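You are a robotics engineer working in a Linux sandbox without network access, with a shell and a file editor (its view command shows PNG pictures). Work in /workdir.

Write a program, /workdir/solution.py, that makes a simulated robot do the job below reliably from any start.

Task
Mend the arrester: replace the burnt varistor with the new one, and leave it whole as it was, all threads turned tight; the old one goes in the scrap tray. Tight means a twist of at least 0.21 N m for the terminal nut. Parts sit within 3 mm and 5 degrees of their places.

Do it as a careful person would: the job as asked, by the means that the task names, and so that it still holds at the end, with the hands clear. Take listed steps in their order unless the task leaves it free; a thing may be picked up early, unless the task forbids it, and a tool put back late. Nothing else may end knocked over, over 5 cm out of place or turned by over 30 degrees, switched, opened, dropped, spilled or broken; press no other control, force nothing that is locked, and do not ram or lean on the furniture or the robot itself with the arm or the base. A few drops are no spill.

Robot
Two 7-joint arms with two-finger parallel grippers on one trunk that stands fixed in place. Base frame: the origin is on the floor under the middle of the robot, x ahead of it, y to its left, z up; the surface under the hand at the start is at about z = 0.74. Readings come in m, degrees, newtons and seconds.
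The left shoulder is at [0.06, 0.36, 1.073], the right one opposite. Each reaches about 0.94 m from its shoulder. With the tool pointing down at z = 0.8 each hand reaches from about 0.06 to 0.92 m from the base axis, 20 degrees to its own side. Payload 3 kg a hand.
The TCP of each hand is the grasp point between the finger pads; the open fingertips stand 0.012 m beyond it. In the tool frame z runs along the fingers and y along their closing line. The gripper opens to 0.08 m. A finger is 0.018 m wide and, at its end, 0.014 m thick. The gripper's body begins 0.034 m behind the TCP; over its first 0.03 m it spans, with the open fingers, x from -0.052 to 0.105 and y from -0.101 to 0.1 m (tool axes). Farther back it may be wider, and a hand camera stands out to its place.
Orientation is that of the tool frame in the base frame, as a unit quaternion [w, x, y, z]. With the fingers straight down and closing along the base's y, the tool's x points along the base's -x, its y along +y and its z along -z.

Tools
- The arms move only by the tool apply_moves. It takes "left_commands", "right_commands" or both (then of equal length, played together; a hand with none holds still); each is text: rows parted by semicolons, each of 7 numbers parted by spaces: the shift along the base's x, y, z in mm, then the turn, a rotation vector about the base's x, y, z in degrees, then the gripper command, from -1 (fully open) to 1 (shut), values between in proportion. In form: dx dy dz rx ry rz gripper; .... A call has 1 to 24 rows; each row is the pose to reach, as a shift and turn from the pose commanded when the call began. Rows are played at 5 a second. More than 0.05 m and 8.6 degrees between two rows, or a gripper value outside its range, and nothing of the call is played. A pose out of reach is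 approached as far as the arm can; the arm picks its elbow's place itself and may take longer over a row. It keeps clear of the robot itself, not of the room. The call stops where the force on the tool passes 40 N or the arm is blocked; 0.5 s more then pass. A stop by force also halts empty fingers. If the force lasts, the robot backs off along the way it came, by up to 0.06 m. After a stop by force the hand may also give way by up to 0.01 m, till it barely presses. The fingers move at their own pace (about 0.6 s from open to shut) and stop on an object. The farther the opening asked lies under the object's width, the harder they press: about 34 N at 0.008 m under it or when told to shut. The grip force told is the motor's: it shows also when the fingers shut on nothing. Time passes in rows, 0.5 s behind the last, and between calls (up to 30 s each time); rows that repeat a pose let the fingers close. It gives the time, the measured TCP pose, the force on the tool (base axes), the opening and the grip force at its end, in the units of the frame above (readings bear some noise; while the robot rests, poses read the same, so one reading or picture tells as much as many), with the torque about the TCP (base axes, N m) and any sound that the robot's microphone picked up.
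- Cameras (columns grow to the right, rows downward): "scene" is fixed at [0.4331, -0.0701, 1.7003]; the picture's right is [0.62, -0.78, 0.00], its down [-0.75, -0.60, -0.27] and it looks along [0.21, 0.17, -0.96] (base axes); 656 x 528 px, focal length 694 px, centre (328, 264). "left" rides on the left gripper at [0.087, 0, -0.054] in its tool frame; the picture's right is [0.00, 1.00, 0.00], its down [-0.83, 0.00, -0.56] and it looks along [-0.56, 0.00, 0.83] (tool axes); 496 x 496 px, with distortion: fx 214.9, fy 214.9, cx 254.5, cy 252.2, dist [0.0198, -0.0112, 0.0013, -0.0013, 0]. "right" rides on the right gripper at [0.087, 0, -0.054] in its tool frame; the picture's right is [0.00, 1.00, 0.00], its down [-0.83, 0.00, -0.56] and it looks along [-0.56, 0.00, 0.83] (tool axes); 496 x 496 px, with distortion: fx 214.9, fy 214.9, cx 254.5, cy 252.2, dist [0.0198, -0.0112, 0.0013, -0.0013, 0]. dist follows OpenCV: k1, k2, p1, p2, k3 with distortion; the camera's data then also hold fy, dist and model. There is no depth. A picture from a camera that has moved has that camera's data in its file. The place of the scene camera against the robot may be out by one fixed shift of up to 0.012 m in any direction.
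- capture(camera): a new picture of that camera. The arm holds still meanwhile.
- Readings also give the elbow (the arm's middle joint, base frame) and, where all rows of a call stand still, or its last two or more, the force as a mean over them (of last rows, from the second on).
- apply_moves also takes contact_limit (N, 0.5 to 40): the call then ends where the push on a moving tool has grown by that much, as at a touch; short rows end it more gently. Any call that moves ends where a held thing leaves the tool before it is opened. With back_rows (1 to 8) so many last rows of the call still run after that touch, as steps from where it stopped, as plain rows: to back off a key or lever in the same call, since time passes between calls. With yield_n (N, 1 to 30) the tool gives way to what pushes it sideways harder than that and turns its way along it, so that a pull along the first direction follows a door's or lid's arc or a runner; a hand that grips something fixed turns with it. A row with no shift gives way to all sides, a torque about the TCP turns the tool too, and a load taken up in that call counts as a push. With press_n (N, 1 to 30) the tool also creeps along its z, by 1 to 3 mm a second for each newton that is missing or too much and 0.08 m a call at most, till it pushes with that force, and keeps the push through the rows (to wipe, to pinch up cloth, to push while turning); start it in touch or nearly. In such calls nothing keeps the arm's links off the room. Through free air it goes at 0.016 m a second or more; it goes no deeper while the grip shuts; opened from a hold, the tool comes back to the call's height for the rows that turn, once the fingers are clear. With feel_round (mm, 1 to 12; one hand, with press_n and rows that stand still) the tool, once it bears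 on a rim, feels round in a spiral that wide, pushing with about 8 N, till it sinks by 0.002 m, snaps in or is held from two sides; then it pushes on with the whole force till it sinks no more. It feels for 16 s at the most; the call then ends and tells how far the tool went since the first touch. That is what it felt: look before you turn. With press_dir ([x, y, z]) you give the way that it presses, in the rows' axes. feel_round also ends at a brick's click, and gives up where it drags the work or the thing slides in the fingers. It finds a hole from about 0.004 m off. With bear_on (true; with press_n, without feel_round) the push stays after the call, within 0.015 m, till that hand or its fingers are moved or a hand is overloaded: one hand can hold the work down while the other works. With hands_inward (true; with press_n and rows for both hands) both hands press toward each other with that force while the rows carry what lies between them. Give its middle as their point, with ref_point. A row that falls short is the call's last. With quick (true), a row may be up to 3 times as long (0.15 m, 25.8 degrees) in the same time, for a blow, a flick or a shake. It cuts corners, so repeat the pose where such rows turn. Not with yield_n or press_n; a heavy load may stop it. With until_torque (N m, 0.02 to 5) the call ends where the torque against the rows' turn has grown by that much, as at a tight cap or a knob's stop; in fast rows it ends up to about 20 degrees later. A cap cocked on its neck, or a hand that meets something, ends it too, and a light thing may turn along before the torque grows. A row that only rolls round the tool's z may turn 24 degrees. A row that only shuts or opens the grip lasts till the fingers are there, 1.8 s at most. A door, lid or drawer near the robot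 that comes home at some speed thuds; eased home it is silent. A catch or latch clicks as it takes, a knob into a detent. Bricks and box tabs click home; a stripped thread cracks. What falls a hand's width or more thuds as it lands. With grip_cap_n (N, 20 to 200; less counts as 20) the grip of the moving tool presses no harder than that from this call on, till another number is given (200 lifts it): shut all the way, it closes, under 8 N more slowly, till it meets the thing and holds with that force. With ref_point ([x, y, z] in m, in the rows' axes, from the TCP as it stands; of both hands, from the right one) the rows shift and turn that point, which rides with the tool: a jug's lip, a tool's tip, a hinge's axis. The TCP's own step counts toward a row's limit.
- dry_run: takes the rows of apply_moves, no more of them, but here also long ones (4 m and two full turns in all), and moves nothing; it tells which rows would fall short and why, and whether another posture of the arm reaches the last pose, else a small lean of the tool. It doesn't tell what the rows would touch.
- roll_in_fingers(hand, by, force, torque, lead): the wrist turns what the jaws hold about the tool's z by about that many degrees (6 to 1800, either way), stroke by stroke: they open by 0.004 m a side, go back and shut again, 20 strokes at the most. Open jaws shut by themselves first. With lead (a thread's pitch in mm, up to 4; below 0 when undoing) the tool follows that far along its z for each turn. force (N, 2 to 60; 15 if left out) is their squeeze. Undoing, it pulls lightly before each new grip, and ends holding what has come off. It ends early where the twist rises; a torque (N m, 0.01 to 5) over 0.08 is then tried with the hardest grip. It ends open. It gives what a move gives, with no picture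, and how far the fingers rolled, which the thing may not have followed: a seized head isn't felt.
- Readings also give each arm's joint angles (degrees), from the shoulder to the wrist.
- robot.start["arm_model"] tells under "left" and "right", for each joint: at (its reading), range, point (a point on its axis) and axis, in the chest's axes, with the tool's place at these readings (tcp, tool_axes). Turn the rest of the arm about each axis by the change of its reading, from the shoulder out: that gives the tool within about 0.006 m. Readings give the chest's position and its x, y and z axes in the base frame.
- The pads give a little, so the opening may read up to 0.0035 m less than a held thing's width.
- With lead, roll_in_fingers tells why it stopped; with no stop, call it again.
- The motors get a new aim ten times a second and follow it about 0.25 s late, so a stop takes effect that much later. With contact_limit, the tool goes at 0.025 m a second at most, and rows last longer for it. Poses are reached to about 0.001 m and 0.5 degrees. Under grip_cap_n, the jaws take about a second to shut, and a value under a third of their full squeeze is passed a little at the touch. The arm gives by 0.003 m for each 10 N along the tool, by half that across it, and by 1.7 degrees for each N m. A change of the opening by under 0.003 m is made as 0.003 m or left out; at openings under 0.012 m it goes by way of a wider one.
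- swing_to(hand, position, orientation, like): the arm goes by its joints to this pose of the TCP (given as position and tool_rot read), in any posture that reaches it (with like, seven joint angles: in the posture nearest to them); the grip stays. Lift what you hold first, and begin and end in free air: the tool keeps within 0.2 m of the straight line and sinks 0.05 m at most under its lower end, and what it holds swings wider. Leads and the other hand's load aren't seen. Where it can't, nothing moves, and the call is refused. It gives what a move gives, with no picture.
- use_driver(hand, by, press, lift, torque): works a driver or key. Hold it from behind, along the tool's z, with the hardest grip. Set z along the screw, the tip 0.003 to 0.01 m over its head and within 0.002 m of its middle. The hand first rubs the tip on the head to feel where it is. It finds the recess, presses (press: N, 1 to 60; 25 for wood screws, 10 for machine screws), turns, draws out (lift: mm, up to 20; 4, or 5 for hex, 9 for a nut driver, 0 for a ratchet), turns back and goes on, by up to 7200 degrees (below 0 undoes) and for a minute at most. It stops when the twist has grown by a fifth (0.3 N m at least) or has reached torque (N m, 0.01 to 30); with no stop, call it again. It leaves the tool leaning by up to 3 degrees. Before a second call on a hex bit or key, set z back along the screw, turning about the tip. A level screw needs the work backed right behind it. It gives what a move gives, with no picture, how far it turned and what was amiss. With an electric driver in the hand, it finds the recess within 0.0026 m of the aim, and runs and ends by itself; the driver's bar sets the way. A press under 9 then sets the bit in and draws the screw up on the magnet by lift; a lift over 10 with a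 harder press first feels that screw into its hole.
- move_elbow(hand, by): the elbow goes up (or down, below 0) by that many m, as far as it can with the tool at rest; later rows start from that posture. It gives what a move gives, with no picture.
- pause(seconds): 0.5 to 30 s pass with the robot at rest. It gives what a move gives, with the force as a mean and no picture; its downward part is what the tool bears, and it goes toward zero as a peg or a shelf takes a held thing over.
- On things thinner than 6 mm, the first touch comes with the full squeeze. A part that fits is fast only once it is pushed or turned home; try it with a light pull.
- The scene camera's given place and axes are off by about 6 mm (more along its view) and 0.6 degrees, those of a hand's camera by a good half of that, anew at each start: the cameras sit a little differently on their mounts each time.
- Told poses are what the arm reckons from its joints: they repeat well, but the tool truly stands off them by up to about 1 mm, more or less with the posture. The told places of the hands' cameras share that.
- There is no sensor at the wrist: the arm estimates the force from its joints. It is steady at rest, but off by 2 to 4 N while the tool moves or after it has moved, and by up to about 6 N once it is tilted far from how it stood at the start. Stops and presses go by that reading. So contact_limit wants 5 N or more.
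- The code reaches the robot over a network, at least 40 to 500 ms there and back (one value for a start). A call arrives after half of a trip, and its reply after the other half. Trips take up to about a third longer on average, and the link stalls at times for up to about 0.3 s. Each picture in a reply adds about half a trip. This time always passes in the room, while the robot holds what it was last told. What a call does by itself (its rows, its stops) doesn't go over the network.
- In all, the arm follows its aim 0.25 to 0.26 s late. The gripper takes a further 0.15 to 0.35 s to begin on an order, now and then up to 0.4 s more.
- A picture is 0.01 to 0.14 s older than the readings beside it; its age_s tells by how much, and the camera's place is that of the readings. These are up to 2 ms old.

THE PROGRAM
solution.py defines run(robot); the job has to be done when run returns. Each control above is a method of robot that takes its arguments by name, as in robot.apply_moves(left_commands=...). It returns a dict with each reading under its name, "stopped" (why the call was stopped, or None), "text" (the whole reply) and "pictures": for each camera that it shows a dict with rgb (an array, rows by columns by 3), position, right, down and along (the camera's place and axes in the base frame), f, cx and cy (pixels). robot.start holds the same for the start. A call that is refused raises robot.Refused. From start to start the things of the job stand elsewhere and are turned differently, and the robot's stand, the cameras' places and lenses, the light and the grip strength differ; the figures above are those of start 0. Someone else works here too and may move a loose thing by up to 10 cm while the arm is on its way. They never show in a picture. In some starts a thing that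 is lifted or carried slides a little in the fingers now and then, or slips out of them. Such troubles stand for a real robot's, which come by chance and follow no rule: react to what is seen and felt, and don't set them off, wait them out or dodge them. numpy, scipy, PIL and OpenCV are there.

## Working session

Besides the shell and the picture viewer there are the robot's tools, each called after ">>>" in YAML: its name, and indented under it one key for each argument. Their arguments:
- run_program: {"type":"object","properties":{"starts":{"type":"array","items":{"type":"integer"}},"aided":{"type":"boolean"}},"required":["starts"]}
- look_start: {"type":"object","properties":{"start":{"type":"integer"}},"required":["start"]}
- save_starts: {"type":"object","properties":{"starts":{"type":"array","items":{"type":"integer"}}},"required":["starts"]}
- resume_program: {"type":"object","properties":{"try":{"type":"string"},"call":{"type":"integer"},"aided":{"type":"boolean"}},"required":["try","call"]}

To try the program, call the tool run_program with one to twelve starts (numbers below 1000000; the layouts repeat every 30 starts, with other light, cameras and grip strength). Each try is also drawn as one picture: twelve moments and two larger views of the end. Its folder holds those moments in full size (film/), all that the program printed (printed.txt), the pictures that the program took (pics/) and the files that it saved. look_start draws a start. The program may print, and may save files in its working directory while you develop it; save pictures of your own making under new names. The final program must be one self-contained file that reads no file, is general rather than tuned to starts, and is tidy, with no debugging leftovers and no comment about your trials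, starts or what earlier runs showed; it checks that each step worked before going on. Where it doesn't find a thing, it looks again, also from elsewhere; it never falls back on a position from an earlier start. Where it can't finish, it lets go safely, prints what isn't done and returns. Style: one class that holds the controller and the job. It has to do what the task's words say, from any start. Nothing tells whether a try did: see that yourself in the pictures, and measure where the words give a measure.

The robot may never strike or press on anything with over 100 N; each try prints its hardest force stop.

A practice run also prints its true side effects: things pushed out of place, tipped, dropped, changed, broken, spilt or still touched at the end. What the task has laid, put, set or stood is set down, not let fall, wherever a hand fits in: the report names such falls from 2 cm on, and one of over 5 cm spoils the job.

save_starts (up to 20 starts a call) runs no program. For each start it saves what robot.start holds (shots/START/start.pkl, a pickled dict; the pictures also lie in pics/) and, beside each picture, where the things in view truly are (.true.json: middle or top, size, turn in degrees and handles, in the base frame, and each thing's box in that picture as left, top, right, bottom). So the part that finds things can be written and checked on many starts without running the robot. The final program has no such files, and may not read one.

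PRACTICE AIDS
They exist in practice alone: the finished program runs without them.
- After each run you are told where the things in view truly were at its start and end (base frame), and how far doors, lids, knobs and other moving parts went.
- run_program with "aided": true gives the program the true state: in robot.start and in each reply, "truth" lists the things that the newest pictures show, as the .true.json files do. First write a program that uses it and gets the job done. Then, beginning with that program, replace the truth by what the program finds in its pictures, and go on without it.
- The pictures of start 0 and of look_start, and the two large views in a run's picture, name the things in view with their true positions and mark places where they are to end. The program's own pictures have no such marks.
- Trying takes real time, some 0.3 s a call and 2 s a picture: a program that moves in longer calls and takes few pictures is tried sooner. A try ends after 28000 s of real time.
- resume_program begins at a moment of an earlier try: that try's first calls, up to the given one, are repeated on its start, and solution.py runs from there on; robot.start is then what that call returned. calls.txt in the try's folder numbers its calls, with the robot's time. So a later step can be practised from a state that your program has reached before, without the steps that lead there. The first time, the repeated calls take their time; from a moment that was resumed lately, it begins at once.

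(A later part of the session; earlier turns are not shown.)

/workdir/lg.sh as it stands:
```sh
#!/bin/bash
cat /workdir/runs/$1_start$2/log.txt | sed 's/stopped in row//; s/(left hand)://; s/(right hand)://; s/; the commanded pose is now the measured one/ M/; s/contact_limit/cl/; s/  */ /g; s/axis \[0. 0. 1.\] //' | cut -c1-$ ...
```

>>> run_program:
  starts: [91,99,95,102,103,96,104,82]
  aided: true

```text
start 91: the program ran to its end; ended at 641 s after 399 calls; force stops 0; side effects: none; picture: runs/029_start91/film.png
truly, at the start (base frame, m): varistor middle [0.77, 0.05, 0.751], turned -35.0 degrees; arrester housing middle [0.7, -0.02, 0.815], turned -90.0 degrees; terminal nut middle [0.7, -0.02, 0.876], turned -90.0 degrees; scrap tray top [0.708, -0.22, 0.743], turned -129.0 degrees; spark guard middle [0.72, 0.415, 0.824], turned -90.0 degrees; tail resistor middle [0.705, -0.42, 0.787], turned -75.0 degrees; connecting cup middle [0.62, -0.42, 0.757], turned -98.0 degrees; connecting cup middle [0.62, -0.5, 0.757], turned -70.0 degrees; blue capacitor middle [0.79, -0.42, 0.787], turned -102.0 degrees; dome nut middle [0.58, 0.38, 0.752], turned -90.0 degrees; scrap tray middle [0.708, -0.22, 0.757], turned -129.0 degrees; connecting cup middle [0.705, -0.5, 0.757], turned -105.0 degrees
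truly, at the end (base frame, m): arrester housing middle [0.7, -0.021, 0.815], turned -91.0 degrees; terminal nut middle [0.7, -0.02, 0.876], turned 106.0 degrees; burnt varistor middle [0.707, -0.213, 0.754], turned 39.0 degrees; scrap tray top [0.708, -0.22, 0.743], turned -129.0 degrees; dome nut middle [0.58, 0.455, 0.752], turned -90.0 degrees; dome nut middle [0.58, 0.38, 0.752], turned -90.0 degrees; connecting cup middle [0.62, -0.42, 0.757], turned -98.0 degrees; spark guard middle [0.72, 0.415, 0.824], turned -90.0 degrees; connecting cup middle [0.62, -0.5, 0.757], turned -70.0 degrees; connecting cup middle [0.62, -0.58, 0.757], turned -90.0 degrees
The arrester is mended.

start 99: the program ran to its end; ended at 587 s after 379 calls; force stops 0; side effects: none; picture: runs/029_start99/film.png
truly, at the start (base frame, m): varistor middle [0.771, 0.118, 0.751], turned 4.0 degrees; arrester housing middle [0.7, -0.02, 0.815], turned -90.0 degrees; terminal nut middle [0.7, -0.02, 0.876], turned -90.0 degrees; scrap tray top [0.695, -0.207, 0.743], turned -72.0 degrees; scrap tray middle [0.695, -0.207, 0.757], turned -72.0 degrees; connecting cup middle [0.62, -0.42, 0.757], turned -98.0 degrees; tail resistor middle [0.705, -0.42, 0.787], turned -75.0 degrees; spark guard middle [0.72, 0.415, 0.824], turned -90.0 degrees; dome nut middle [0.58, 0.38, 0.752], turned -90.0 degrees; blue capacitor middle [0.79, -0.42, 0.787], turned -102.0 degrees; connecting cup middle [0.62, -0.5, 0.757], turned -70.0 degrees
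truly, at the end (base frame, m): arrester housing middle [0.7, -0.02, 0.815], turned -90.0 degrees; terminal nut middle [0.7, -0.02, 0.876], turned 92.0 degrees; burnt varistor middle [0.697, -0.201, 0.754], turned -161.0 degrees; scrap tray top [0.695, -0.207, 0.743], turned -72.0 degrees; dome nut middle [0.58, 0.455, 0.752], turned -90.0 degrees; dome nut middle [0.58, 0.38, 0.752], turned -90.0 degrees; connecting cup middle [0.62, -0.42, 0.757], turned -98.0 degrees; spark guard middle [0.72, 0.415, 0.824], turned -90.0 degrees; connecting cup middle [0.62, -0.5, 0.757], turned -70.0 degrees; connecting cup middle [0.62, -0.58, 0.757], turned -90.0 degrees
The arrester is mended.

start 95: the program ran to its end; ended at 783 s after 532 calls; force stops 0; side effects: arr block2 on the floor; arr burnt was dropped, not set down; picture: runs/029_start95/film.png
truly, at the start (base frame, m): varistor middle [0.725, 0.24, 0.751], turned -155.0 degrees; arrester housing middle [0.7, 0.13, 0.815], turned -90.0 degrees; terminal nut middle [0.7, 0.13, 0.876], turned -90.0 degrees; scrap tray top [0.651, -0.088, 0.743], turned -99.0 degrees; dome nut middle [0.58, 0.53, 0.752], turned -90.0 degrees; spark guard middle [0.72, 0.565, 0.824], turned -90.0 degrees; scrap tray middle [0.651, -0.088, 0.757], turned -99.0 degrees; dome nut middle [0.58, 0.605, 0.752], turned -90.0 degrees; connecting cup middle [0.62, -0.27, 0.757], turned -98.0 degrees; tail resistor middle [0.705, -0.27, 0.787], turned -75.0 degrees
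truly, at the end (base frame, m): varistor middle [0.7, 0.129, 0.783], turned -90.0 degrees; varistor middle [0.7, 0.129, 0.805], turned -90.0 degrees; varistor middle [0.007, -0.243, 0.015], turned 137.0 degrees; varistor middle [0.799, 0.271, 0.751], turned -89.0 degrees; arrester housing middle [0.57, 0.091, 0.791], turned -10.0 degrees; terminal nut middle [0.637, 0.256, 0.749], turned -149.0 degrees; burnt varistor middle [0.661, -0.059, 0.754], turned 50.0 degrees; scrap tray top [0.652, -0.079, 0.743], turned -98.0 degrees; connecting cup middle [0.62, -0.43, 0.757], turned -90.0 degrees; connecting cup middle [0.62, -0.35, 0.757], turned -70.0 degrees; spark guard middle [0.72, 0.565, 0.824], turned -90.0 degrees
Giving up: the new varistor is nowhere to be seen. Not done: fit the new varistor, close the arrester, tighten the nut.

start 102: the program ran to its end; ended at 783 s after 590 calls; force stops 0; side effects: none; picture: runs/029_start102/film.png
truly, at the start (base frame, m): varistor middle [0.598, 0.093, 0.751], turned -71.0 degrees; arrester housing middle [0.7, 0.03, 0.815], turned -90.0 degrees; terminal nut middle [0.7, 0.03, 0.876], turned -90.0 degrees; scrap tray top [0.669, -0.147, 0.743], turned -92.0 degrees; scrap tray middle [0.669, -0.147, 0.757], turned -92.0 degrees; spark guard middle [0.72, 0.465, 0.824], turned -90.0 degrees; connecting cup middle [0.62, -0.37, 0.757], turned -98.0 degrees; tail resistor middle [0.705, -0.37, 0.787], turned -75.0 degrees
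truly, at the end (base frame, m): arrester housing middle [0.699, 0.029, 0.815], turned -90.0 degrees; terminal nut middle [0.7, 0.03, 0.876], turned 66.0 degrees; burnt varistor middle [0.673, -0.141, 0.754], turned 70.0 degrees; scrap tray top [0.669, -0.147, 0.743], turned -92.0 degrees; connecting cup middle [0.62, -0.45, 0.757], turned -70.0 degrees; connecting cup middle [0.62, -0.37, 0.757], turned -98.0 degrees; connecting cup middle [0.62, -0.53, 0.757], turned -90.0 degrees
The arrester is mended.

start 103: the program ran to its end; ended at 910 s after 471 calls; force stops 0; side effects: none; picture: runs/029_start103/film.png
truly, at the start (base frame, m): varistor middle [0.749, 0.14, 0.751], turned -54.0 degrees; arrester housing middle [0.7, 0.03, 0.815], turned -90.0 degrees; terminal nut middle [0.7, 0.03, 0.876], turned -90.0 degrees; scrap tray top [0.723, -0.189, 0.743], turned -57.0 degrees; connecting cup middle [0.62, -0.37, 0.757], turned -98.0 degrees; tail resistor middle [0.705, -0.37, 0.787], turned -75.0 degrees; scrap tray middle [0.723, -0.189, 0.757], turned -57.0 degrees; dome nut middle [0.58, 0.43, 0.752], turned -90.0 degrees
truly, at the end (base frame, m): arrester housing middle [0.7, 0.03, 0.815], turned -90.0 degrees; terminal nut middle [0.7, 0.03, 0.876], turned 122.0 degrees; burnt varistor middle [0.729, -0.188, 0.754], turned -78.0 degrees; scrap tray top [0.724, -0.189, 0.743], turned -57.0 degrees; dome nut middle [0.58, 0.43, 0.752], turned -90.0 degrees; connecting cup middle [0.62, -0.45, 0.757], turned -70.0 degrees; spark guard middle [0.72, 0.465, 0.824], turned -90.0 degrees; connecting cup middle [0.62, -0.37, 0.757], turned -98.0 degrees; connecting cup middle [0.62, -0.53, 0.757], turned -90.0 degrees
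The arrester is mended.

start 96: the program ran to its end; ended at 574 s after 316 calls; force stops 0; side effects: none; picture: runs/029_start96/film.png
truly, at the start (base frame, m): varistor middle [0.471, 0.041, 0.751], turned -76.0 degrees; arrester housing middle [0.55, 0.03, 0.815], turned -90.0 degrees; terminal nut middle [0.55, 0.03, 0.876], turned -90.0 degrees; scrap tray top [0.593, -0.141, 0.743], turned -99.0 degrees; leaflet middle [0.782, -0.039, 0.873], turned -86.0 degrees; blue capacitor middle [0.64, -0.37, 0.787], turned -102.0 degrees; scrap tray middle [0.593, -0.141, 0.757], turned -99.0 degrees; tail resistor middle [0.555, -0.37, 0.787], turned -75.0 degrees; spark guard middle [0.57, 0.465, 0.824], turned -90.0 degrees; support insulator middle [0.64, -0.45, 0.787], turned -82.0 degrees
truly, at the end (base frame, m): arrester housing middle [0.55, 0.03, 0.815], turned -90.0 degrees; terminal nut middle [0.55, 0.03, 0.876], turned 112.0 degrees; burnt varistor middle [0.586, -0.135, 0.754], turned 70.0 degrees; scrap tray top [0.593, -0.141, 0.743], turned -99.0 degrees; connecting cup middle [0.47, -0.45, 0.757], turned -70.0 degrees; tail resistor middle [0.555, -0.37, 0.787], turned -75.0 degrees; connecting cup middle [0.47, -0.37, 0.757], turned -98.0 degrees; connecting cup middle [0.47, -0.53, 0.757], turned -90.0 degrees; connecting cup middle [0.555, -0.45, 0.757], turned -105.0 degrees; connecting cup middle [0.555, -0.53, 0.757], turned -80.0 degrees; support insulator middle [0.64, -0.45, 0.787], turned -82.0 degrees; blue capacitor middle [0.64, -0.37, 0.787], turned -102.0 degrees; yellow capacitor middle [0.64, -0.53, 0.787], turned -95.0 degrees
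The arrester is mended.

start 104: the program ran to its end; ended at 949 s after 621 calls; force stops 0; side effects: none; picture: runs/029_start104/film.png
truly, at the start (base frame, m): varistor middle [0.401, 0.118, 0.751], turned -7.0 degrees; arrester housing middle [0.5, 0.18, 0.815], turned -90.0 degrees; terminal nut middle [0.5, 0.18, 0.876], turned -90.0 degrees; scrap tray top [0.51, -0.044, 0.743], turned -82.0 degrees; blue capacitor middle [0.59, -0.22, 0.787], turned -102.0 degrees; spark guard middle [0.52, 0.615, 0.824], turned -90.0 degrees; support insulator middle [0.59, -0.3, 0.787], turned -82.0 degrees; tail resistor middle [0.505, -0.22, 0.787], turned -75.0 degrees; scrap tray middle [0.51, -0.044, 0.757], turned -82.0 degrees; yellow capacitor middle [0.59, -0.38, 0.787], turned -95.0 degrees; leaflet middle [0.78, 0.194, 0.873], turned -75.0 degrees; connecting cup middle [0.505, -0.3, 0.757], turned -105.0 degrees
truly, at the end (base frame, m): varistor middle [0.5, 0.18, 0.783], turned -90.0 degrees; varistor middle [0.5, 0.18, 0.805], turned -90.0 degrees; varistor middle [0.5, 0.18, 0.827], turned -3.0 degrees; varistor middle [0.5, 0.18, 0.849], turned 130.0 degrees; arrester housing middle [0.708, -0.063, 0.773], turned 57.0 degrees; terminal nut middle [0.46, 0.31, 0.749], turned -169.0 degrees; burnt varistor middle [0.495, -0.051, 0.754], turned -80.0 degrees; scrap tray top [0.509, -0.044, 0.743], turned -82.0 degrees; spark guard middle [0.52, 0.615, 0.824], turned -90.0 degrees; connecting cup middle [0.42, -0.38, 0.757], turned -90.0 degrees; dome nut middle [0.38, 0.58, 0.752], turned -90.0 degrees; connecting cup middle [0.505, -0.38, 0.757], turned -80.0 degrees; yellow capacitor middle [0.59, -0.38, 0.787],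 turned -95.0 degrees; connecting cup middle [0.42, -0.3, 0.757], turned -70.0 degrees; connecting cup middle [0.505, -0.3, 0.757], turned -105.0 degrees; support insulator middle [0.59, -0.3, 0.787], turned -82.0 degrees
Giving up: the housing does not get to the arrester. Not done: close the arrester, tighten the nut.

start 82: the program ran to its end; ended at 872 s after 511 calls; force stops 0; side effects: none; picture: runs/029_start82/film.png
truly, at the start (base frame, m): varistor middle [0.597, 0.183, 0.751], turned -111.0 degrees; arrester housing middle [0.7, 0.18, 0.815], turned -90.0 degrees; terminal nut middle [0.7, 0.18, 0.876], turned -90.0 degrees; scrap tray top [0.667, -0.007, 0.743], turned -87.0 degrees; scrap tray middle [0.667, -0.007, 0.757], turned -87.0 degrees; connecting cup middle [0.62, -0.22, 0.757], turned -98.0 degrees
truly, at the end (base frame, m): arrester housing middle [0.7, 0.18, 0.815], turned -90.0 degrees; terminal nut middle [0.7, 0.18, 0.876], turned 94.0 degrees; burnt varistor middle [0.686, 0.003, 0.754], turned -16.0 degrees; scrap tray top [0.676, -0.009, 0.743], turned -83.0 degrees; dome nut middle [0.58, 0.58, 0.752], turned -90.0 degrees; connecting cup middle [0.62, -0.38, 0.757], turned -90.0 degrees
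The arrester is mended.
```

```bash
cd /workdir; ./lg.sh 029 95 165 | grep -v "gap 0.03[01]. 3 touch" | sed -n '/carry burnt/,$p' | head -48
```

```text
[102 176s] == carry burnt varistor arrester -> tray
[108 187s] grasp left burnt varistor [700.3 129. 843.5 15.1 -0. 0.1] gap 0.0291 N 31.8
[109 189s] rest at [653. -89. 771. 45. 0. 0.] room 8.0
[111 192s] play {} [658.3 -67.7 924.7 42.5 -0.2 0.3] F [1.0, 0.3, 1.0] gap 0.0 7 the held thing left the tool M
[111 192s] SOUND ['heard: thud, thud']
Trying again: the burnt varistor slipped out of the fingers.
[118 201s] sighting#14 burnt varistor [ 0.67 -0.06] 0.51 err [ 9.3 -4.3 -4. ] tilt 180 yaw 50
[122 205s] grip [727. 234. 759. -70. -35. 0.] then 55 room 12.0
[127 214s] measure#16 new varistor True [724.7 240. 751. ] 0/0 score 0.82 err [-0.3 0. 0. ] tilt 0 yaw -155
[130 218s] measure#17 new varistor True [724.6 240.1 751. ] 0/0 score 0.71 err [-0.4 0.1 0. ] tilt 0 yaw -155
[131 220s] grasp left new varistor [726.3 236.4 759. -69.9 -35. 0. ] gap 0.0294 N 31.4
[133 221s] LAY new varistor tight lying [ 516. 62. 751. -150. 55. 0.]
[140 241s] play {'cl': 7} [ 516.8 62.7 754.6 -149.9 55.2 0.1] F [0.5, 0.2, -1.7] gap 0.0294 21 touch; line
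[141 242s] play {'cl': 7} [ 516.6 62.4 754.6 -149.9 55.2 0.1] F [0.2, 0.2, 0.0] gap 0.0294 3 touch; line
[152 258s] sighting#20 new varistor [0.53 0.07] 0.98 err [ 2.8 -0.5 -5. ] tilt 90 yaw 120
[160 266s] examine#24 left new varistor [523.5 74.3 753.8] [('90/31', 0.89, 105), ('89/132', 0.48, 6)] err [-0.5 -0.7 -1.2] tilt 90 yaw 120
[160 266s] == carry new varistor astray -> arrester
[162 268s] grip [ 517. 70. 758. -149. 55. 0.] then -35 room 10.0
[168 282s] grasp left new varistor [ 516.6 70.3 757.8 -149.2 55. 0.1] gap 0.0291 N 31.7
[170 283s] rest at [537. 273. 759. -49. -35. 0.] room 58.0
[173 292s] SLID new varistor [ 2.1 -0.7 8.5] -> [ 2.1 -0.1 12.2] tilt 29 at [537. 274. 874. -49. -0. -0.]
[176 298s] play {'cl': 7} [538.1 273. 763.2 -49.2 -34.6 -0.1] F [-0.3, 0.7, 0.5] gap 0.0291 10 touch; line
[177 299s] play {'cl': 7} [538. 273. 763.2 -49.2 -34.6 -0.1] F [-0.4, 0.5, 1.0] gap 0.0291 3 touch; line
[193 315s] examine#28 left new varistor [542.1 268.6 750.2] [('1/84', 0.84, 215), ('82/51', 0.41, -21)] err [ 0.1 -0.4 -0.8] tilt 0 yaw -103
[193 315s] == carry new varistor table -> arrester
[194 317s] grip [542. 269. 768. -56. 0. 0.] then 0 room 43.0
[197 320s] measure#29 new varistor True [541.5 270.2 751. ] 0/0 score 0.76 err [-0.5 1.2 0. ] tilt 0 yaw -103
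[200 325s] measure#30 new varistor True [541.5 270.2 751. ] 0/0 score 0.72 err [-0.5 1.2 0. ] tilt 0 yaw -103
[201 327s] grasp left new varistor [541.7 270.3 767.5 -55.6 -0. -0.1] gap 0.0291 N 32.1
[203 330s] play {} [541.7 270.2 896.3 -55.5 0.1 0.1] F [0.1, -0.4, -0.7] gap 0.0 9 the held thing left the tool M
[203 330s] SOUND ['heard: thud']
Trying again: the new varistor slipped out of the fingers.
[210 338s] tray#33 True [0.66, -0.077] [0.652, -0.079, 0.757]
[210 338s] sighting#33 new varistor [0.63 0.2 ] 0.97 err [ 0.6 0.9 -5. ] tilt 90 yaw -127
[224 353s] examine#37 left new varistor [629.9 203. 754. ] [('89/142', 0.8, 152), ('85/43', 0.4, -23)] err [-0.1 0. -1. ] tilt 90 yaw -127
[224 353s] == carry new varistor astray -> arrester
[226 355s] grip [624. 208. 758. -38. -35. 0.] then 54 room -2.0
[232 366s] play {'cl': 7} [624.1 207.4 770.7 -38.1 -34.7 0. ] F [0.7, -0.1, 2.8] gap 0.0489 12 touch; line
[233 367s] play {'cl': 7} [624.2 207.3 770.4 -38.1 -34.7 0. ] F [0.1, -0.4, 0.8] gap 0.0489 4 touch; line
Trying again: the fingers met something over the new varistor.
[243 379s] sighting#40 new varistor [0.63 0.2 ] 0.97 err [-0.3 -0.5 -5. ] tilt 90 yaw -127
[255 393s] examine#44 left new varistor [629.9 203. 754. ] [('89/142', 0.81, 152), ('6/103', 0.42, -15)] err [-0.1 -0. -1. ] tilt 90 yaw -127
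[255 393s] == carry new varistor astray -> arrester
[257 396s] grip [624. 208. 758. -38. -35. 0.] then 54 room -2.0
[263 406s] play {'cl': 7} [623.8 207.4 770.5 -38. -35. 0.5] F [0.9, -0.4, 2.1] gap 0.0489 12 touch; line
[264 408s] play {'cl': 7} [623.8 207.3 770.3 -38. -35. 0.5] F [1.5, -0.6, 2.0] gap 0.0489 4 touch; line
Trying again: the fingers met something over the new varistor.
[274 420s] sighting#47 new varistor [0.63 0.2 ] 0.97 err [ 0.5 0. -5. ] tilt 90 yaw -127
```

```bash
cd /workdir && ./lg.sh 029 104 150 | sed -n '/carry housing table -> arr/,$p' | head -60
```

```text
[341 448s] == carry housing table -> arrester
[342 450s] grip [ 640. -20. 834. -112. 0. 0.] then 0 room 51.0
[346 455s] measure#31 housing True [640.8 -20.8 791.5] 0/136 score 0.75 err [ 0.8 -0.8 0.5] tilt 0 yaw 0
[349 460s] measure#32 housing True [640.7 -20.9 791.5] 0/136 score 0.75 err [ 0.7 -0.9 0.5] tilt 0 yaw 0
[350 463s] grasp left housing [ 640.5 -20.8 834. -112.2 -0.1 0. ] gap 0.047 N 31.9
[352 466s] play {} [ 640.1 -20.9 913.8 -112.2 0.1 0.5] F [-1.1, -0.4, 0.8] gap 0.0292 5 the held thing left the tool M
Trying again: the housing slipped out of the fingers.
[359 476s] sighting#35 housing [ 0.71 -0.07] 0.94 err [ 5. -3.2 -23. ] tilt 90 yaw 57
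[373 501s] examine#39 right housing [709.3 -64.3 773. ] [('90/-33', 0.66, 217), ('90/160', 0.33, -117)] err [ 1.3 -1.3 0. ] tilt 90 yaw 57
[373 501s] == carry housing astray -> arrester
Trying again: the left arm has no posture for this.
[383 525s] sighting#42 housing [ 0.71 -0.06] 0.93 err [ -0.3 -1. -23. ] tilt 90 yaw 57
[394 540s] examine#46 left housing [708.7 -64.6 772.3] [('90/-33', 0.57, 141), ('89/161', 0.26, -205)] err [ 0.7 -1.6 -0.7] tilt 90 yaw 57
[394 540s] == carry housing astray -> arrester
Trying again: the left arm has no posture for this.
[403 560s] sighting#49 housing [ 0.71 -0.06] 0.94 err [ 1.1 -0.7 -23. ] tilt 90 yaw 57
[414 573s] examine#53 left housing [709.4 -64.9 772.5] [('89/-33', 0.53, 91), ('85/160', 0.26, -206)] err [ 1.4 -1.9 -0.5] tilt 90 yaw 57
[414 573s] == carry housing astray -> arrester
Trying again: the left arm has no posture for this.
[423 596s] sighting#56 housing [ 0.71 -0.06] 0.94 err [ 2.1 -1.1 -23. ] tilt 90 yaw 57
[434 609s] examine#60 left housing [708.4 -64.2 772.6] [('90/-33', 0.57, 135), ('86/159', 0.27, -201)] err [ 0.4 -1.2 -0.4] tilt 90 yaw 57
[434 609s] == carry housing astray -> arrester
Trying again: the left arm has no posture for this.
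[443 629s] sighting#63 housing [ 0.71 -0.06] 0.95 err [ 1.4 -0.9 -23. ] tilt 90 yaw 57
[455 643s] examine#67 left housing [708.5 -64.1 771.4] [('90/-33', 0.57, 131), ('86/138', 0.27, -209)] err [ 0.5 -1.1 -1.6] tilt 90 yaw 57
[455 643s] == carry housing astray -> arrester
Trying again: the left arm has no posture for this.
[464 662s] sighting#70 housing [ 0.71 -0.06] 0.94 err [ 2.2 -1. -23. ] tilt 90 yaw 57
[475 676s] examine#74 left housing [708.2 -64.2 770.9] [('90/-33', 0.55, 117), ('89/162', 0.25, -220)] err [ 0.2 -1.2 -2.1] tilt 90 yaw 57
[475 676s] == carry housing astray -> arrester
Trying again: the left arm has no posture for this.
[484 695s] sighting#77 housing [ 0.71 -0.07] 0.95 err [ 2.6 -1.7 -23. ] tilt 90 yaw 57
[497 724s] GLIDE [710.6 -64.7 869. -70.6 0. 0. ] miss [ 0.1 -1.3 33.7 0.8 0.6 0.1] [163.6, -57.5, -122.1, 82.9, -49.9, 67.4, 118.4]
[497 724s] examine#80 right housing [710.6 -64.7 791.5] [] err [ 2.6 -1.7 18.5] tilt 90 yaw 57
Trying again: the right hand did not get where it was sent.
[505 740s] sighting#83 housing [ 0.71 -0.06] 0.94 err [ 1. -0.8 -23. ] tilt 90 yaw 57
[516 753s] examine#87 left housing [708.5 -64.3 770.9] [('90/-33', 0.54, 107), ('90/161', 0.25, -230)] err [ 0.5 -1.3 -2.1] tilt 90 yaw 57
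[516 753s] == carry housing astray -> arrester
Trying again: the left arm has no posture for this.
[525 776s] sighting#90 housing [ 0.71 -0.06] 0.95 err [ 2.6 -0.8 -23. ] tilt 90 yaw 57
[536 790s] examine#94 left housing [708.5 -64.6 771.1] [('89/-33', 0.53, 95), ('84/157', 0.26, -215)] err [ 0.5 -1.6 -1.9] tilt 90 yaw 57
[536 790s] == carry housing astray -> arrester
Trying again: the left arm has no posture for this.
[545 812s] sighting#97 housing [ 0.71 -0.06] 0.95 err [ 2.5 -1.2 -23. ] tilt 90 yaw 57
[556 826s] examine#101 left housing [708.2 -64.4 771.1] [('90/-33', 0.56, 122), ('82/138', 0.26, -206)] err [ 0.2 -1.4 -1.9] tilt 90 yaw 57
[556 826s] == carry housing astray -> arrester
Trying again: the left arm has no posture for this.
[565 848s] sighting#104 housing [ 0.71 -0.06] 0.95 err [ 1.8 -0.9 -23. ] tilt 90 yaw 57
[576 861s] examine#108 left housing [708.2 -64.1 770.8] [('90/-33', 0.58, 145), ('95/100', 0.24, -224)] err [ 0.2 -1.1 -2.2] tilt 90 yaw 57
[576 861s] == carry housing astray -> arrester
Trying again: the left arm has no posture for this.
[585 880s] sighting#111 housing [ 0.71 -0.06] 0.95 err [ 3.2 -1. -23. ] tilt 90 yaw 57
[598 906s] GLIDE [711.2 -64. 869. -70.6 0. 0. ] miss [ 0.6 -2.1 33.8 0.3 0.6 0.1] [163.6, -57.8, -121.9, 82.5, -50.2, 67.7, 118.8]
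[598 906s] examine#114 right housing [711.2 -64. 791.5] [] err [ 3.2 -1. 18.5] tilt 90 yaw 57
Trying again: the right hand did not get where it was sent.
[607 923s] sighting#117 housing [ 0.71 -0.06] 0.94 err [ 1.7 -0.3 -23. ] tilt 90 yaw 57
[618 936s] examine#121 left housing [708.2 -64.2 771. ] [('90/-33', 0.55, 116), ('86/137', 0.27, -208)] err [ 0.2 -1.2 -2. ] tilt 90 yaw 57
Giving up: the housing does not get to the arrester. Not done: close the arrester, tighten the nut.
```

```bash
cd /workdir && wc -l core.py && sed -n 1,420p core.py
```

```text
1234 core.py
"""Mends the surge arrester.

The nut, the housing and the varistors over the burnt one are parked on the mat, the burnt one goes
into the scrap tray, and the arrester is built up again with the new varistor. All places come from
the hand cameras: colours give the rough place, a fit of each part's outline the exact one.

A pose is [x, y, z, yaw, tilt, roll] in m and degrees; with all angles zero the fingers point down.
A LookupError means that a step has to be tried again, a RuntimeError that the job has to be given up.
"""
from functools import lru_cache
from types import SimpleNamespace

import cv2
import numpy as np
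from scipy.ndimage import distance_transform_edt, map_coordinates
from scipy.optimize import least_squares
from scipy.spatial.distance import cdist
from scipy.spatial.transform import Rotation

TABLE, PLATE_TOP, TRAY_FLOOR, TRAY_RIM, ROD_TOP, ROOM_TOP = 0.74, 0.751, 0.743, 0.775, 0.8762, 1.02
HOUSING_SEAT, STACK_FOOT, NUT_SEAT = 0.764, 0.772, 0.867
LOWEST_GRIP, SHALLOW_HOLD = ROD_TOP - 0.0327, 0.0275
PITCH, TIGHT, OPENING = 0.0015, 0.21, 0.019
UPRIGHT_REACH, TILTED_REACH = 0.777, 0.86
WRIST_RANGE, TILTS = np.array([-185.0, 95.0]), (0.0, -20.0, 20.0, -35.0, 55.0)

UP, LEVEL, DOWN = np.array([0.0, 0.0, 1.0]), np.eye(3), np.diag([-1.0, 1.0, -1.0])
RING = np.stack([np.cos(np.arange(48) * np.pi / 24), np.sin(np.arange(48) * np.pi / 24)], 1)
CORNERS = np.array([[1.0, 1.0], [-1.0, 1.0], [-1.0, -1.0], [1.0, -1.0]])
CELL = 0.0025
CELLS = np.dstack(np.meshgrid(np.arange(0.15, 1.05, CELL), np.arange(-0.5, 0.6, CELL), indexing='ij'))
MAT_HUE = np.array([-0.26, 0.25])


def turned(vector):
    return Rotation.from_rotvec(vector).as_matrix()


def ring(z, radius, at=(0.0, 0.0)):
    return np.c_[RING * radius + at, np.full(len(RING), z)]


def body(points, rims=()):
    """A convex piece of a model; rims are (points, side) of edges on its upper (1) or lower (-1) face."""
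    return SimpleNamespace(points=points, rims=rims, low=points[:, 2].min(), high=points[:, 2].max())


def lathed(profile, rims=()):
    """A convex round piece from its (z, radius) profile and the (z, radius, side) of its rims."""
    return body(np.vstack([ring(z, r) for z, r in profile]), [(ring(z, r), side) for z, r, side in rims])


def project(view, points):
    local = (np.asarray(points) - view.position) @ view.axes
    depth = np.maximum(local[..., 2], 1e-3)
    x, y = np.clip(local[..., 0] / depth, -1.9, 1.9), np.clip(local[..., 1] / depth, -1.9, 1.9)
    k1, k2, p1, p2, k3 = view.dist
    r = np.minimum(x * x + y * y, 3.0)
    gain = 1 + r * (k1 + r * (k2 + r * k3))
    return np.stack([x * gain + 2 * p1 * x * y + p2 * (r + 2 * x * x),
                     y * gain + p1 * (r + 2 * y * y) + 2 * p2 * x * y], -1) * view.focal + view.centre


def altered(thing, **changes):
    return SimpleNamespace(**{**vars(thing), **changes})


def corrected(view, change):
    """The view with its camera shifted and turned by six numbers in its own axes."""
    return altered(view, position=view.position + view.axes @ change[:3], axes=view.axes @ turned(change[3:]))


def fill(mask, pixels, grow=0):
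    hull = np.round(cv2.convexHull(np.float32(pixels)) * 16).astype(np.int32)
    cv2.fillConvexPoly(mask, hull, 1, cv2.LINE_8, 4)
    if grow:
        cv2.polylines(mask, [hull], True, 1, 2 * grow, cv2.LINE_8, 4)
    return mask


def sampled(image, pixels):
    return map_coordinates(image, [pixels[..., 1], pixels[..., 0]], order=1, mode='nearest')


def outline(view, model, origin, axes):
    """Points (model frame) along the visible edges of a model, with their normals in the picture."""
    eye = (view.position - origin) @ axes
    covered = view.hidden.copy()
    points, normals = [np.zeros((0, 3))], [np.zeros((0, 2))]
    for piece in sorted(model, key=lambda b: max(b.low - eye[2], eye[2] - b.high)):
        pixels = project(view, piece.points @ axes.T + origin)
        hull = cv2.convexHull(np.float32(pixels), returnPoints=False)[:, 0]
        loops = [piece.points[hull]] + [rim for rim, side in piece.rims if (eye[2] - rim[0, 2]) * side > 0.01]
        for loop in loops:
            loop = np.vstack([loop, loop[:1]])
            steps = np.diff(project(view, loop @ axes.T + origin), axis=0)
            lengths = np.linalg.norm(steps, axis=1) + 1e-9
            ends = np.r_[0, np.cumsum(lengths)]
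            along = np.linspace(0, ends[-1], int(np.clip(ends[-1] / 2.5, 12, 160)), endpoint=False)
            k = np.minimum(np.searchsorted(ends, along, 'right') - 1, len(steps) - 1)
            spots = loop[k] + (loop[k + 1] - loop[k]) * ((along - ends[k]) / lengths[k])[:, None]
            at = project(view, spots @ axes.T + origin)
            seen = (at > 3).all(1) & (at < np.array(covered.shape[::-1]) - 4).all(1)
            seen &= sampled(covered, at) == 0
            points.append(spots[seen])
            normals.append((steps[k][:, ::-1] * [1, -1] / lengths[k, None])[seen])
        fill(covered, pixels, 1)
    return np.vstack(points), np.vstack(normals)


def edges_near(view, pixels, normals, reach):
    """For each point the offset of the clearest edge along its normal, and that edge's strength."""
    offsets = np.arange(-reach - 1.5, reach + 1.6, 0.5)
    lines = pixels[:, None, None] + normals[:, None, None] * offsets[None, :, None, None] \
        + (normals[:, ::-1] * [1, -1])[:, None, None] * np.array([-1.0, 0.0, 1.0])[None, None, :, None]
    colour = np.stack([sampled(view.rgb[..., c], lines).mean(2) for c in range(3)], -1)
    slope = np.linalg.norm(colour[:, 4:] - colour[:, :-4], axis=2)
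    slope /= np.sqrt(colour[:, 2:-2].mean(2) + 0.05)
    before, here, after = slope[:, :-2], slope[:, 1:-1], slope[:, 2:]
    offsets = offsets[3:-3]
    merit = np.sqrt(here) * ((here >= before) & (here > after)) * np.exp(-0.5 * (offsets / reach) ** 2)
    k, rows = merit.argmax(1), np.arange(len(pixels))
    a, b, c = before[rows, k], here[rows, k], after[rows, k]
    return offsets[k] + 0.25 * (a - c) / np.minimum(a - 2 * b + c, -1e-6), b * (merit[rows, k] > 0)


def align(setting, spread, reaches=(5, 4, 3, 2, 2)):
    """Fits models to the edges in pictures.

    setting(numbers) lists (view, model, origin, axes); spread says how far each number may stray
    from zero. Returns the numbers and, for each point of the outline, whether it lies on an edge.
    """
    spread = np.asarray(spread, float)
    free = np.flatnonzero(spread)
    numbers = np.zeros(len(spread))
    for reach in reaches:
        found = []
        for view, model, origin, axes in setting(numbers):
            points, normals = outline(view, model, origin, axes)
            pixels = project(view, points @ axes.T + origin)
            offset, strength = edges_near(view, pixels, normals, reach)
            found.append((points, normals, (pixels * normals).sum(1) + np.clip(offset, -reach, reach), strength))
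        strength = np.concatenate([f[3] for f in found])
        if len(strength) < 10:
            return numbers, np.zeros(1, bool)

        def misfit(trial):
            return np.concatenate([(project(view, points @ axes.T + origin) * normals).sum(1) - target
                                   for (view, _, origin, axes), (points, normals, target, _)
                                   in zip(setting(trial), found)])

        error, slopes = misfit(numbers), []
        for i in free:
            slopes.append((misfit(numbers + np.eye(len(spread))[i] * 1e-5) - error) / 1e-5)
        slopes, step = np.stack(slopes, 1), np.zeros(len(free))
        clear = np.clip((strength - 0.04) / 0.1, 0, 1)
        for width in np.geomspace(reach, 0.3 * reach, 5):
            weight = clear / (1 + ((error + slopes @ step) / width) ** 2) ** 2
            step = np.linalg.solve(slopes.T * weight @ slopes + np.diag(spread[free] ** -2.0),
                                   -slopes.T * weight @ error - numbers[free] / spread[free] ** 2)
        numbers[free] += step
    return numbers, (np.abs(error + slopes @ step) < 0.9) & (strength > 0.07)


def hand_mask(view, position, axes, gap):
    """Where the hand's own fingers and body stand in its camera's picture."""
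    mask = np.zeros(view.rgb.shape[:2], np.uint8)
    pad = [(0, .012), (.012, .012), (0, -.006), (.016, -.004)]
    shank = [(0, -.006), (.016, -.002), (.029, -.019), (.029, -.036), (.004, -.036)]
    for shape, half in (pad, .009), (shank, .011):
        for side in -1, 1:
            corners = [(x, side * (gap / 2 + y), z) for y, z in shape for x in (-half, half)]
            fill(mask, project(view, np.array(corners) @ axes.T + position), 3)
    mask[int(project(view, axes @ [.02, 0, -.034] + position)[1]) - 8:] = 1
    return mask


def colour_keys(rgb):
    """Sorts the pixels by hue, with the mat as the reference for the colour cast."""
    level = np.log(cv2.GaussianBlur(rgb, (0, 0), 1.0) + 0.02)
    hue = level[..., ::2] - level[..., 1:2]
    mat = np.linalg.norm(hue - MAT_HUE, axis=2) < 0.15
    if mat.mean() > 0.03:
        hue += MAT_HUE - np.median(hue[mat], axis=0)
    red, blue = hue[..., 0], hue[..., 1]
    keys = {'mat': (blue > 0.13) & (blue - red > 0.3) & (blue + red > -0.2), 'red': (red > 0.5) & (blue > -0.35),
            'green': (red < -0.15) & (blue + red < -0.2), 'gold': (blue < -0.25) & (red > -0.1) & (red < 0.5)}
    keys['grey'] = ~np.any(list(keys.values()), axis=0)
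    return keys


def masked(view, things):
    """The view with these convex things, each given by its points, marked as hiding what lies behind."""
    hidden = view.hidden.copy()
    for points in things:
        fill(hidden, project(view, points), 2)
    return altered(view, hidden=hidden)


def news(view, earlier):
    """The view with its colours kept only where it differs from an earlier one from the same place."""
    now, then = (np.log(cv2.GaussianBlur(v.rgb, (0, 0), 1.0) + 0.05) for v in (view, earlier))
    now -= np.median(now - then, axis=(0, 1))
    differs = np.maximum(now - cv2.dilate(then, np.ones((5, 5))), cv2.erode(then, np.ones((5, 5))) - now).max(2) > 0.1
    return altered(view, keys={colour: key & differs for colour, key in view.keys.items()})


def from_above(views, colours, z):
    """Per cell of the level z: the share of the views that show one of these colours, and how many see it."""
    cells = np.dstack([CELLS, np.full(CELLS.shape[:2], z)])
    shown, seen = np.zeros((2, *CELLS.shape[:2]), np.float32)
    for view in views:
        pixels = np.float32(project(view, cells))
        clear = cv2.remap(1 - view.hidden, pixels, None, cv2.INTER_NEAREST)
        key = np.float32(np.any([view.keys[colour] for colour in colours], axis=0))
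        shown += cv2.remap(key, pixels, None, cv2.INTER_LINEAR) * clear
        seen += clear
    return shown / np.maximum(seen, 1), seen


def around(plan, inner, outer):
    """The mean of a plan over a ring about each cell; unseen cells count little, and as zero."""
    share, seen = plan
    steps = np.arange(-int(outer / CELL), int(outer / CELL) + 1) * CELL
    distance = np.hypot(*np.meshgrid(steps, steps))
    kernel, weight = np.float32((distance >= inner) & (distance <= outer)), np.float32(np.maximum(seen, 0.2))
    return cv2.filter2D(share * weight, -1, kernel) / cv2.filter2D(weight, -1, kernel)


def near(xy, radius):
    return np.linalg.norm(CELLS - xy[:2], axis=2) < radius


def depth_within(area):
    """For each cell how far it lies within an area; negative outside it."""
    return (distance_transform_edt(area) - distance_transform_edt(~area)) * CELL


def tool_axes(pose):
    return Rotation.from_euler('ZYX', pose[3:], degrees=True).as_matrix() @ DOWN


def upright(xy, z, yaw):
    return np.array([xy[0], xy[1], z, yaw, 0.0, 0.0])


def heading(vector):
    return np.degrees(np.arctan2(vector[1], vector[0]))


def rectangle(centre, yaw, half):
    return SimpleNamespace(centre=np.array(centre), axes=turned(UP * np.radians(yaw)), half=np.array(half))


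def outside(shape, points):
    """How far points lie outside a level rectangle; negative within it."""
    return (np.abs((points[..., :2] - shape.centre) @ shape.axes[:2, :2]) - shape.half).max(-1)


@lru_cache
def hand_points(gap):
    """Points on the fingers, the gripper's body, its camera and its flange (tool frame)."""
    slabs = [(-.009, .009, gap / 2, gap / 2 + .015, .012), (-.011, .011, gap / 2 + .012, gap / 2 + .029, -.012),
             (-.028, .028, .012, .101, -.034), (-.052, .094, 0, .024, -.045), (-.052, .105, 0, .024, -.06),
             (-.028, .028, .03, .101, -.09)]
    points = [(x, side * y, z) for x0, x1, y0, y1, z in slabs for side in (-1, 1)
              for x in np.linspace(x0, x1, 2 + int((x1 - x0) / .014))
              for y in np.linspace(y0, y1, 2 + int((y1 - y0) / .014))]
    return np.vstack([points] + [ring(z, .05)[::3] for z in (-.1, -.14, -.18, -.22, -.26)])


def shifted(model, z):
    return [body(piece.points + UP * z, [(rim + UP * z, side) for rim, side in piece.rims]) for piece in model]


def new_part(name, seat):
    """A part's shape, colours and grip, and where it is.

    seat is the height of its foot on the arrester, hold that of the grip over its foot, and tilt the
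    hand's tilt for setting it down. While it is held, foot and axes are given in the tool's frame.
    """
    if name == 'nut':
        model = [lathed([(0, .011), (.0033, .011)], [(0, .011, -1), (0, .0055, -1)]),
                 lathed([(.0033, .0156), (.0151, .0156), (.0163, .0125), (.018, .005)],
                        [(.0033, .0156, -1), (.0151, .0156, 1)])]
        kind = dict(radius=.0156, height=.018, width=.031, hold=.0138, colours=['gold'], mark='gold')
    elif name == 'housing':
        model = [lathed([(0, .0215), (.0075, .0215)])]
        model += [lathed([(z, .033), (z + .001, .033), (z + .014, .0215)]) for z in .0075 + .019 * np.arange(4)]
        model += [lathed([(.08, .0235), (.1015, .0235), (.103, .022)], [(.103, .0051, 1)])]
        kind = dict(radius=.033, height=.103, width=.047, hold=.094, colours=['grey'], mark='grey')
    else:
        rims = [(z, radius, side) for z, side in ((0, -1), (.022, 1)) for radius in (.015, .0055)]
        model = [lathed([(0, .015), (.022, .015)], rims)]
        mark = 'grey' if 'burnt' in name else 'green'
        kind = dict(radius=.015, height=.022, width=.03, hold=.016, colours=['grey', mark], mark=mark)
    return SimpleNamespace(name=name, seat=seat, model=model, points=np.vstack([piece.points for piece in model]),
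                           reversible='varistor' in name, scrap='burnt' in name, place='lost', foot=np.zeros(3),
                           axes=LEVEL, tilt=0.0, wrong_spots=[], **kind)


def plate_model():
    bolts = [(ring(PLATE_TOP + .001, .0056, at), 1) for at in CORNERS * .044]
    return [body(np.vstack([np.c_[CORNERS * .055, np.full(4, z)] for z in (TABLE, PLATE_TOP)]), bolts)]


def middle(part):
    return part.foot + part.axes[:, 2] * part.height / 2


def surface(part):
    return part.points @ part.axes.T + part.foot


def span(part, axes):
    """The fingers' gap on a part with these axes in the tool's frame: they hold it by its side or by its faces."""
    return part.height if abs(axes[1, 2]) > 0.7 else part.width


def attitudes(part):
    """The ways in which a part can rest on level ground: upright, on its side and upside down."""
    headings = np.radians(np.arange(0, 180 if part.reversible else 360, 20))
    lying = [turned(UP * angle) @ turned([0, np.pi / 2, 0]) for angle in headings]
    return [LEVEL] + lying + ([] if part.reversible else [DOWN])


def footing(part, axes, xy, ground):
    """Where the foot of a part is when the part rests on the ground with its middle over xy."""
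    return np.r_[xy - axes[:2, 2] * part.height / 2, ground - (part.points @ axes[2]).min()]


def colour_fit(views, part, foot, axes):
    """How well the colours inside the outline of a part at this pose are the part's own, 0 to 1."""
    own, marks = [], []
    for view in views:
        inside = np.zeros_like(view.hidden)
        for piece in part.model:
            fill(inside, project(view, piece.points @ axes.T + foot))
        inside = inside > view.hidden
        own.extend(np.any([view.keys[colour][inside] for colour in part.colours], axis=0))
        marks.extend(view.keys[part.mark][inside])
    return min(np.mean(own) / 0.6, np.mean(marks) / 0.08, 1.0) if len(own) > 30 else 0.0


def match(views, part, foot, axes, spread, reaches=(5, 4, 3, 2, 2), surroundings=()):
    """Fits a part's outline near a pose.

    spread says how far it may shift and turn and, with six more numbers, how far the camera may.
    The score is the share of the outline that is borne out, the merit also counts its length.
    """
    def placed(numbers):
        turn, half = turned(numbers[3:6]), axes[:, 2] * part.height / 2
        return foot + numbers[:3] + half - turn @ half, turn @ axes

    def setting(numbers):
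        return [(corrected(view, numbers[6:]), [*part.model, *surroundings], *placed(numbers)) for view in views]

    numbers, hits = align(setting, np.r_[spread, np.zeros(12 - len(spread))], reaches)
    score = hits.mean() * colour_fit([corrected(view, numbers[6:]) for view in views], part, *placed(numbers))
    foot, axes = placed(numbers)
    return SimpleNamespace(score=score, merit=(score - 0.45) * len(hits), foot=foot, axes=axes, camera=numbers[6:])


def tilts_and_turns(part, yaw):
    """The tilts at which a hand can take a part, each with no turn or one that brings it nearer to upright."""
    top = part.axes[:, 2]
    lean = np.degrees(np.arctan2(-top @ turned(UP * np.radians(yaw))[:, 0], top[2]))
    goals = [0, 180] if part.reversible else [0] if abs(lean) < 105 else [90, -90]
    errors = [(lean - goal + 180) % 360 - 180 for goal in goals]
    turns = [0.0] + [np.clip(error, -90, 90) for error in errors if 8 < abs(error) < 105 and not part.scrap]
    tilts = [tilt for tilt in TILTS if part.hold < 0.03 or abs(lean + tilt) < 100]
    return [(tilt, turn) for tilt in tilts for turn in turns if min(TILTS) <= tilt + turn <= max(TILTS)]


def grip_pose(part, yaw, tilt, turn):
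    """Where the hand takes a loose part, so that the fingers clear the ground before and after turning it."""
    point, spin = part.foot + part.axes[:, 2] * part.hold, turned(UP * np.radians(yaw))
    later_up = spin @ turned([0, -np.radians(turn), 0]) @ UP
    for up, angle in [(UP, tilt), (later_up, tilt + turn)] * 3:
        point = point + up * max((0.019 if angle else 0.0138) + (surface(part) @ up).min() - point @ up, 0)
    return np.r_[point, yaw, tilt, 0.0]


class Mender:
    def __init__(self, robot):
        self.robot, self.state = robot, robot.start
        self.arms = [self.new_arm('left', 1), self.new_arm('right', -1)]
        self.main = self.arms[0]
        self.nut, self.housing = new_part('nut', NUT_SEAT), new_part('housing', HOUSING_SEAT)
        self.spare = new_part('new varistor', None)
        self.parts = [self.nut, self.housing, self.spare]
        self.axis = self.plate = self.tray = self.first_survey = self.first_views = None
        self.mat = self.room = np.full(CELLS.shape[:2], -1.0)
        self.blocked_spots, self.failed_grips = [], []
        self.undone = ['open the arrester', 'scrap the burnt varistor', 'fit the new varistor',
                       'close the arrester', 'tighten the nut']

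    def new_arm(self, side, sign):
        arm = SimpleNamespace(side=side, sign=sign, shoulder=np.array([0.06, 0.36 * sign, 1.073]),
                              grip=-1.0, held=None, calibrated=False)
        arm.aim = self.measured(arm, 0.0)
        picture, axes = self.state['pictures'][side], tool_axes(arm.aim)
        told = Rotation.from_matrix(np.transpose([picture['right'], picture['down'], picture['along']]))
        arm.mount = SimpleNamespace(position=(picture['position'] - arm.aim[:3]) @ axes,
                                    axes=axes.T @ told.as_matrix())
        return arm

    # Moving

    def measured(self, arm, near_yaw):
        w, x, y, z = self.state[arm.side + '_tool_rot']
        angles = (Rotation.from_quat([x, y, z, w]) * Rotation.from_matrix(DOWN)).as_euler('ZYX', degrees=True)
        angles[0] += 360 * round((near_yaw - angles[0]) / 360)
        return np.r_[self.state[arm.side + '_position'], angles]

    def height(self, arm):
        return self.state[arm.side + '_position'][2]

    def gap(self, arm):
        return self.state[arm.side + '_finger_gap']
```

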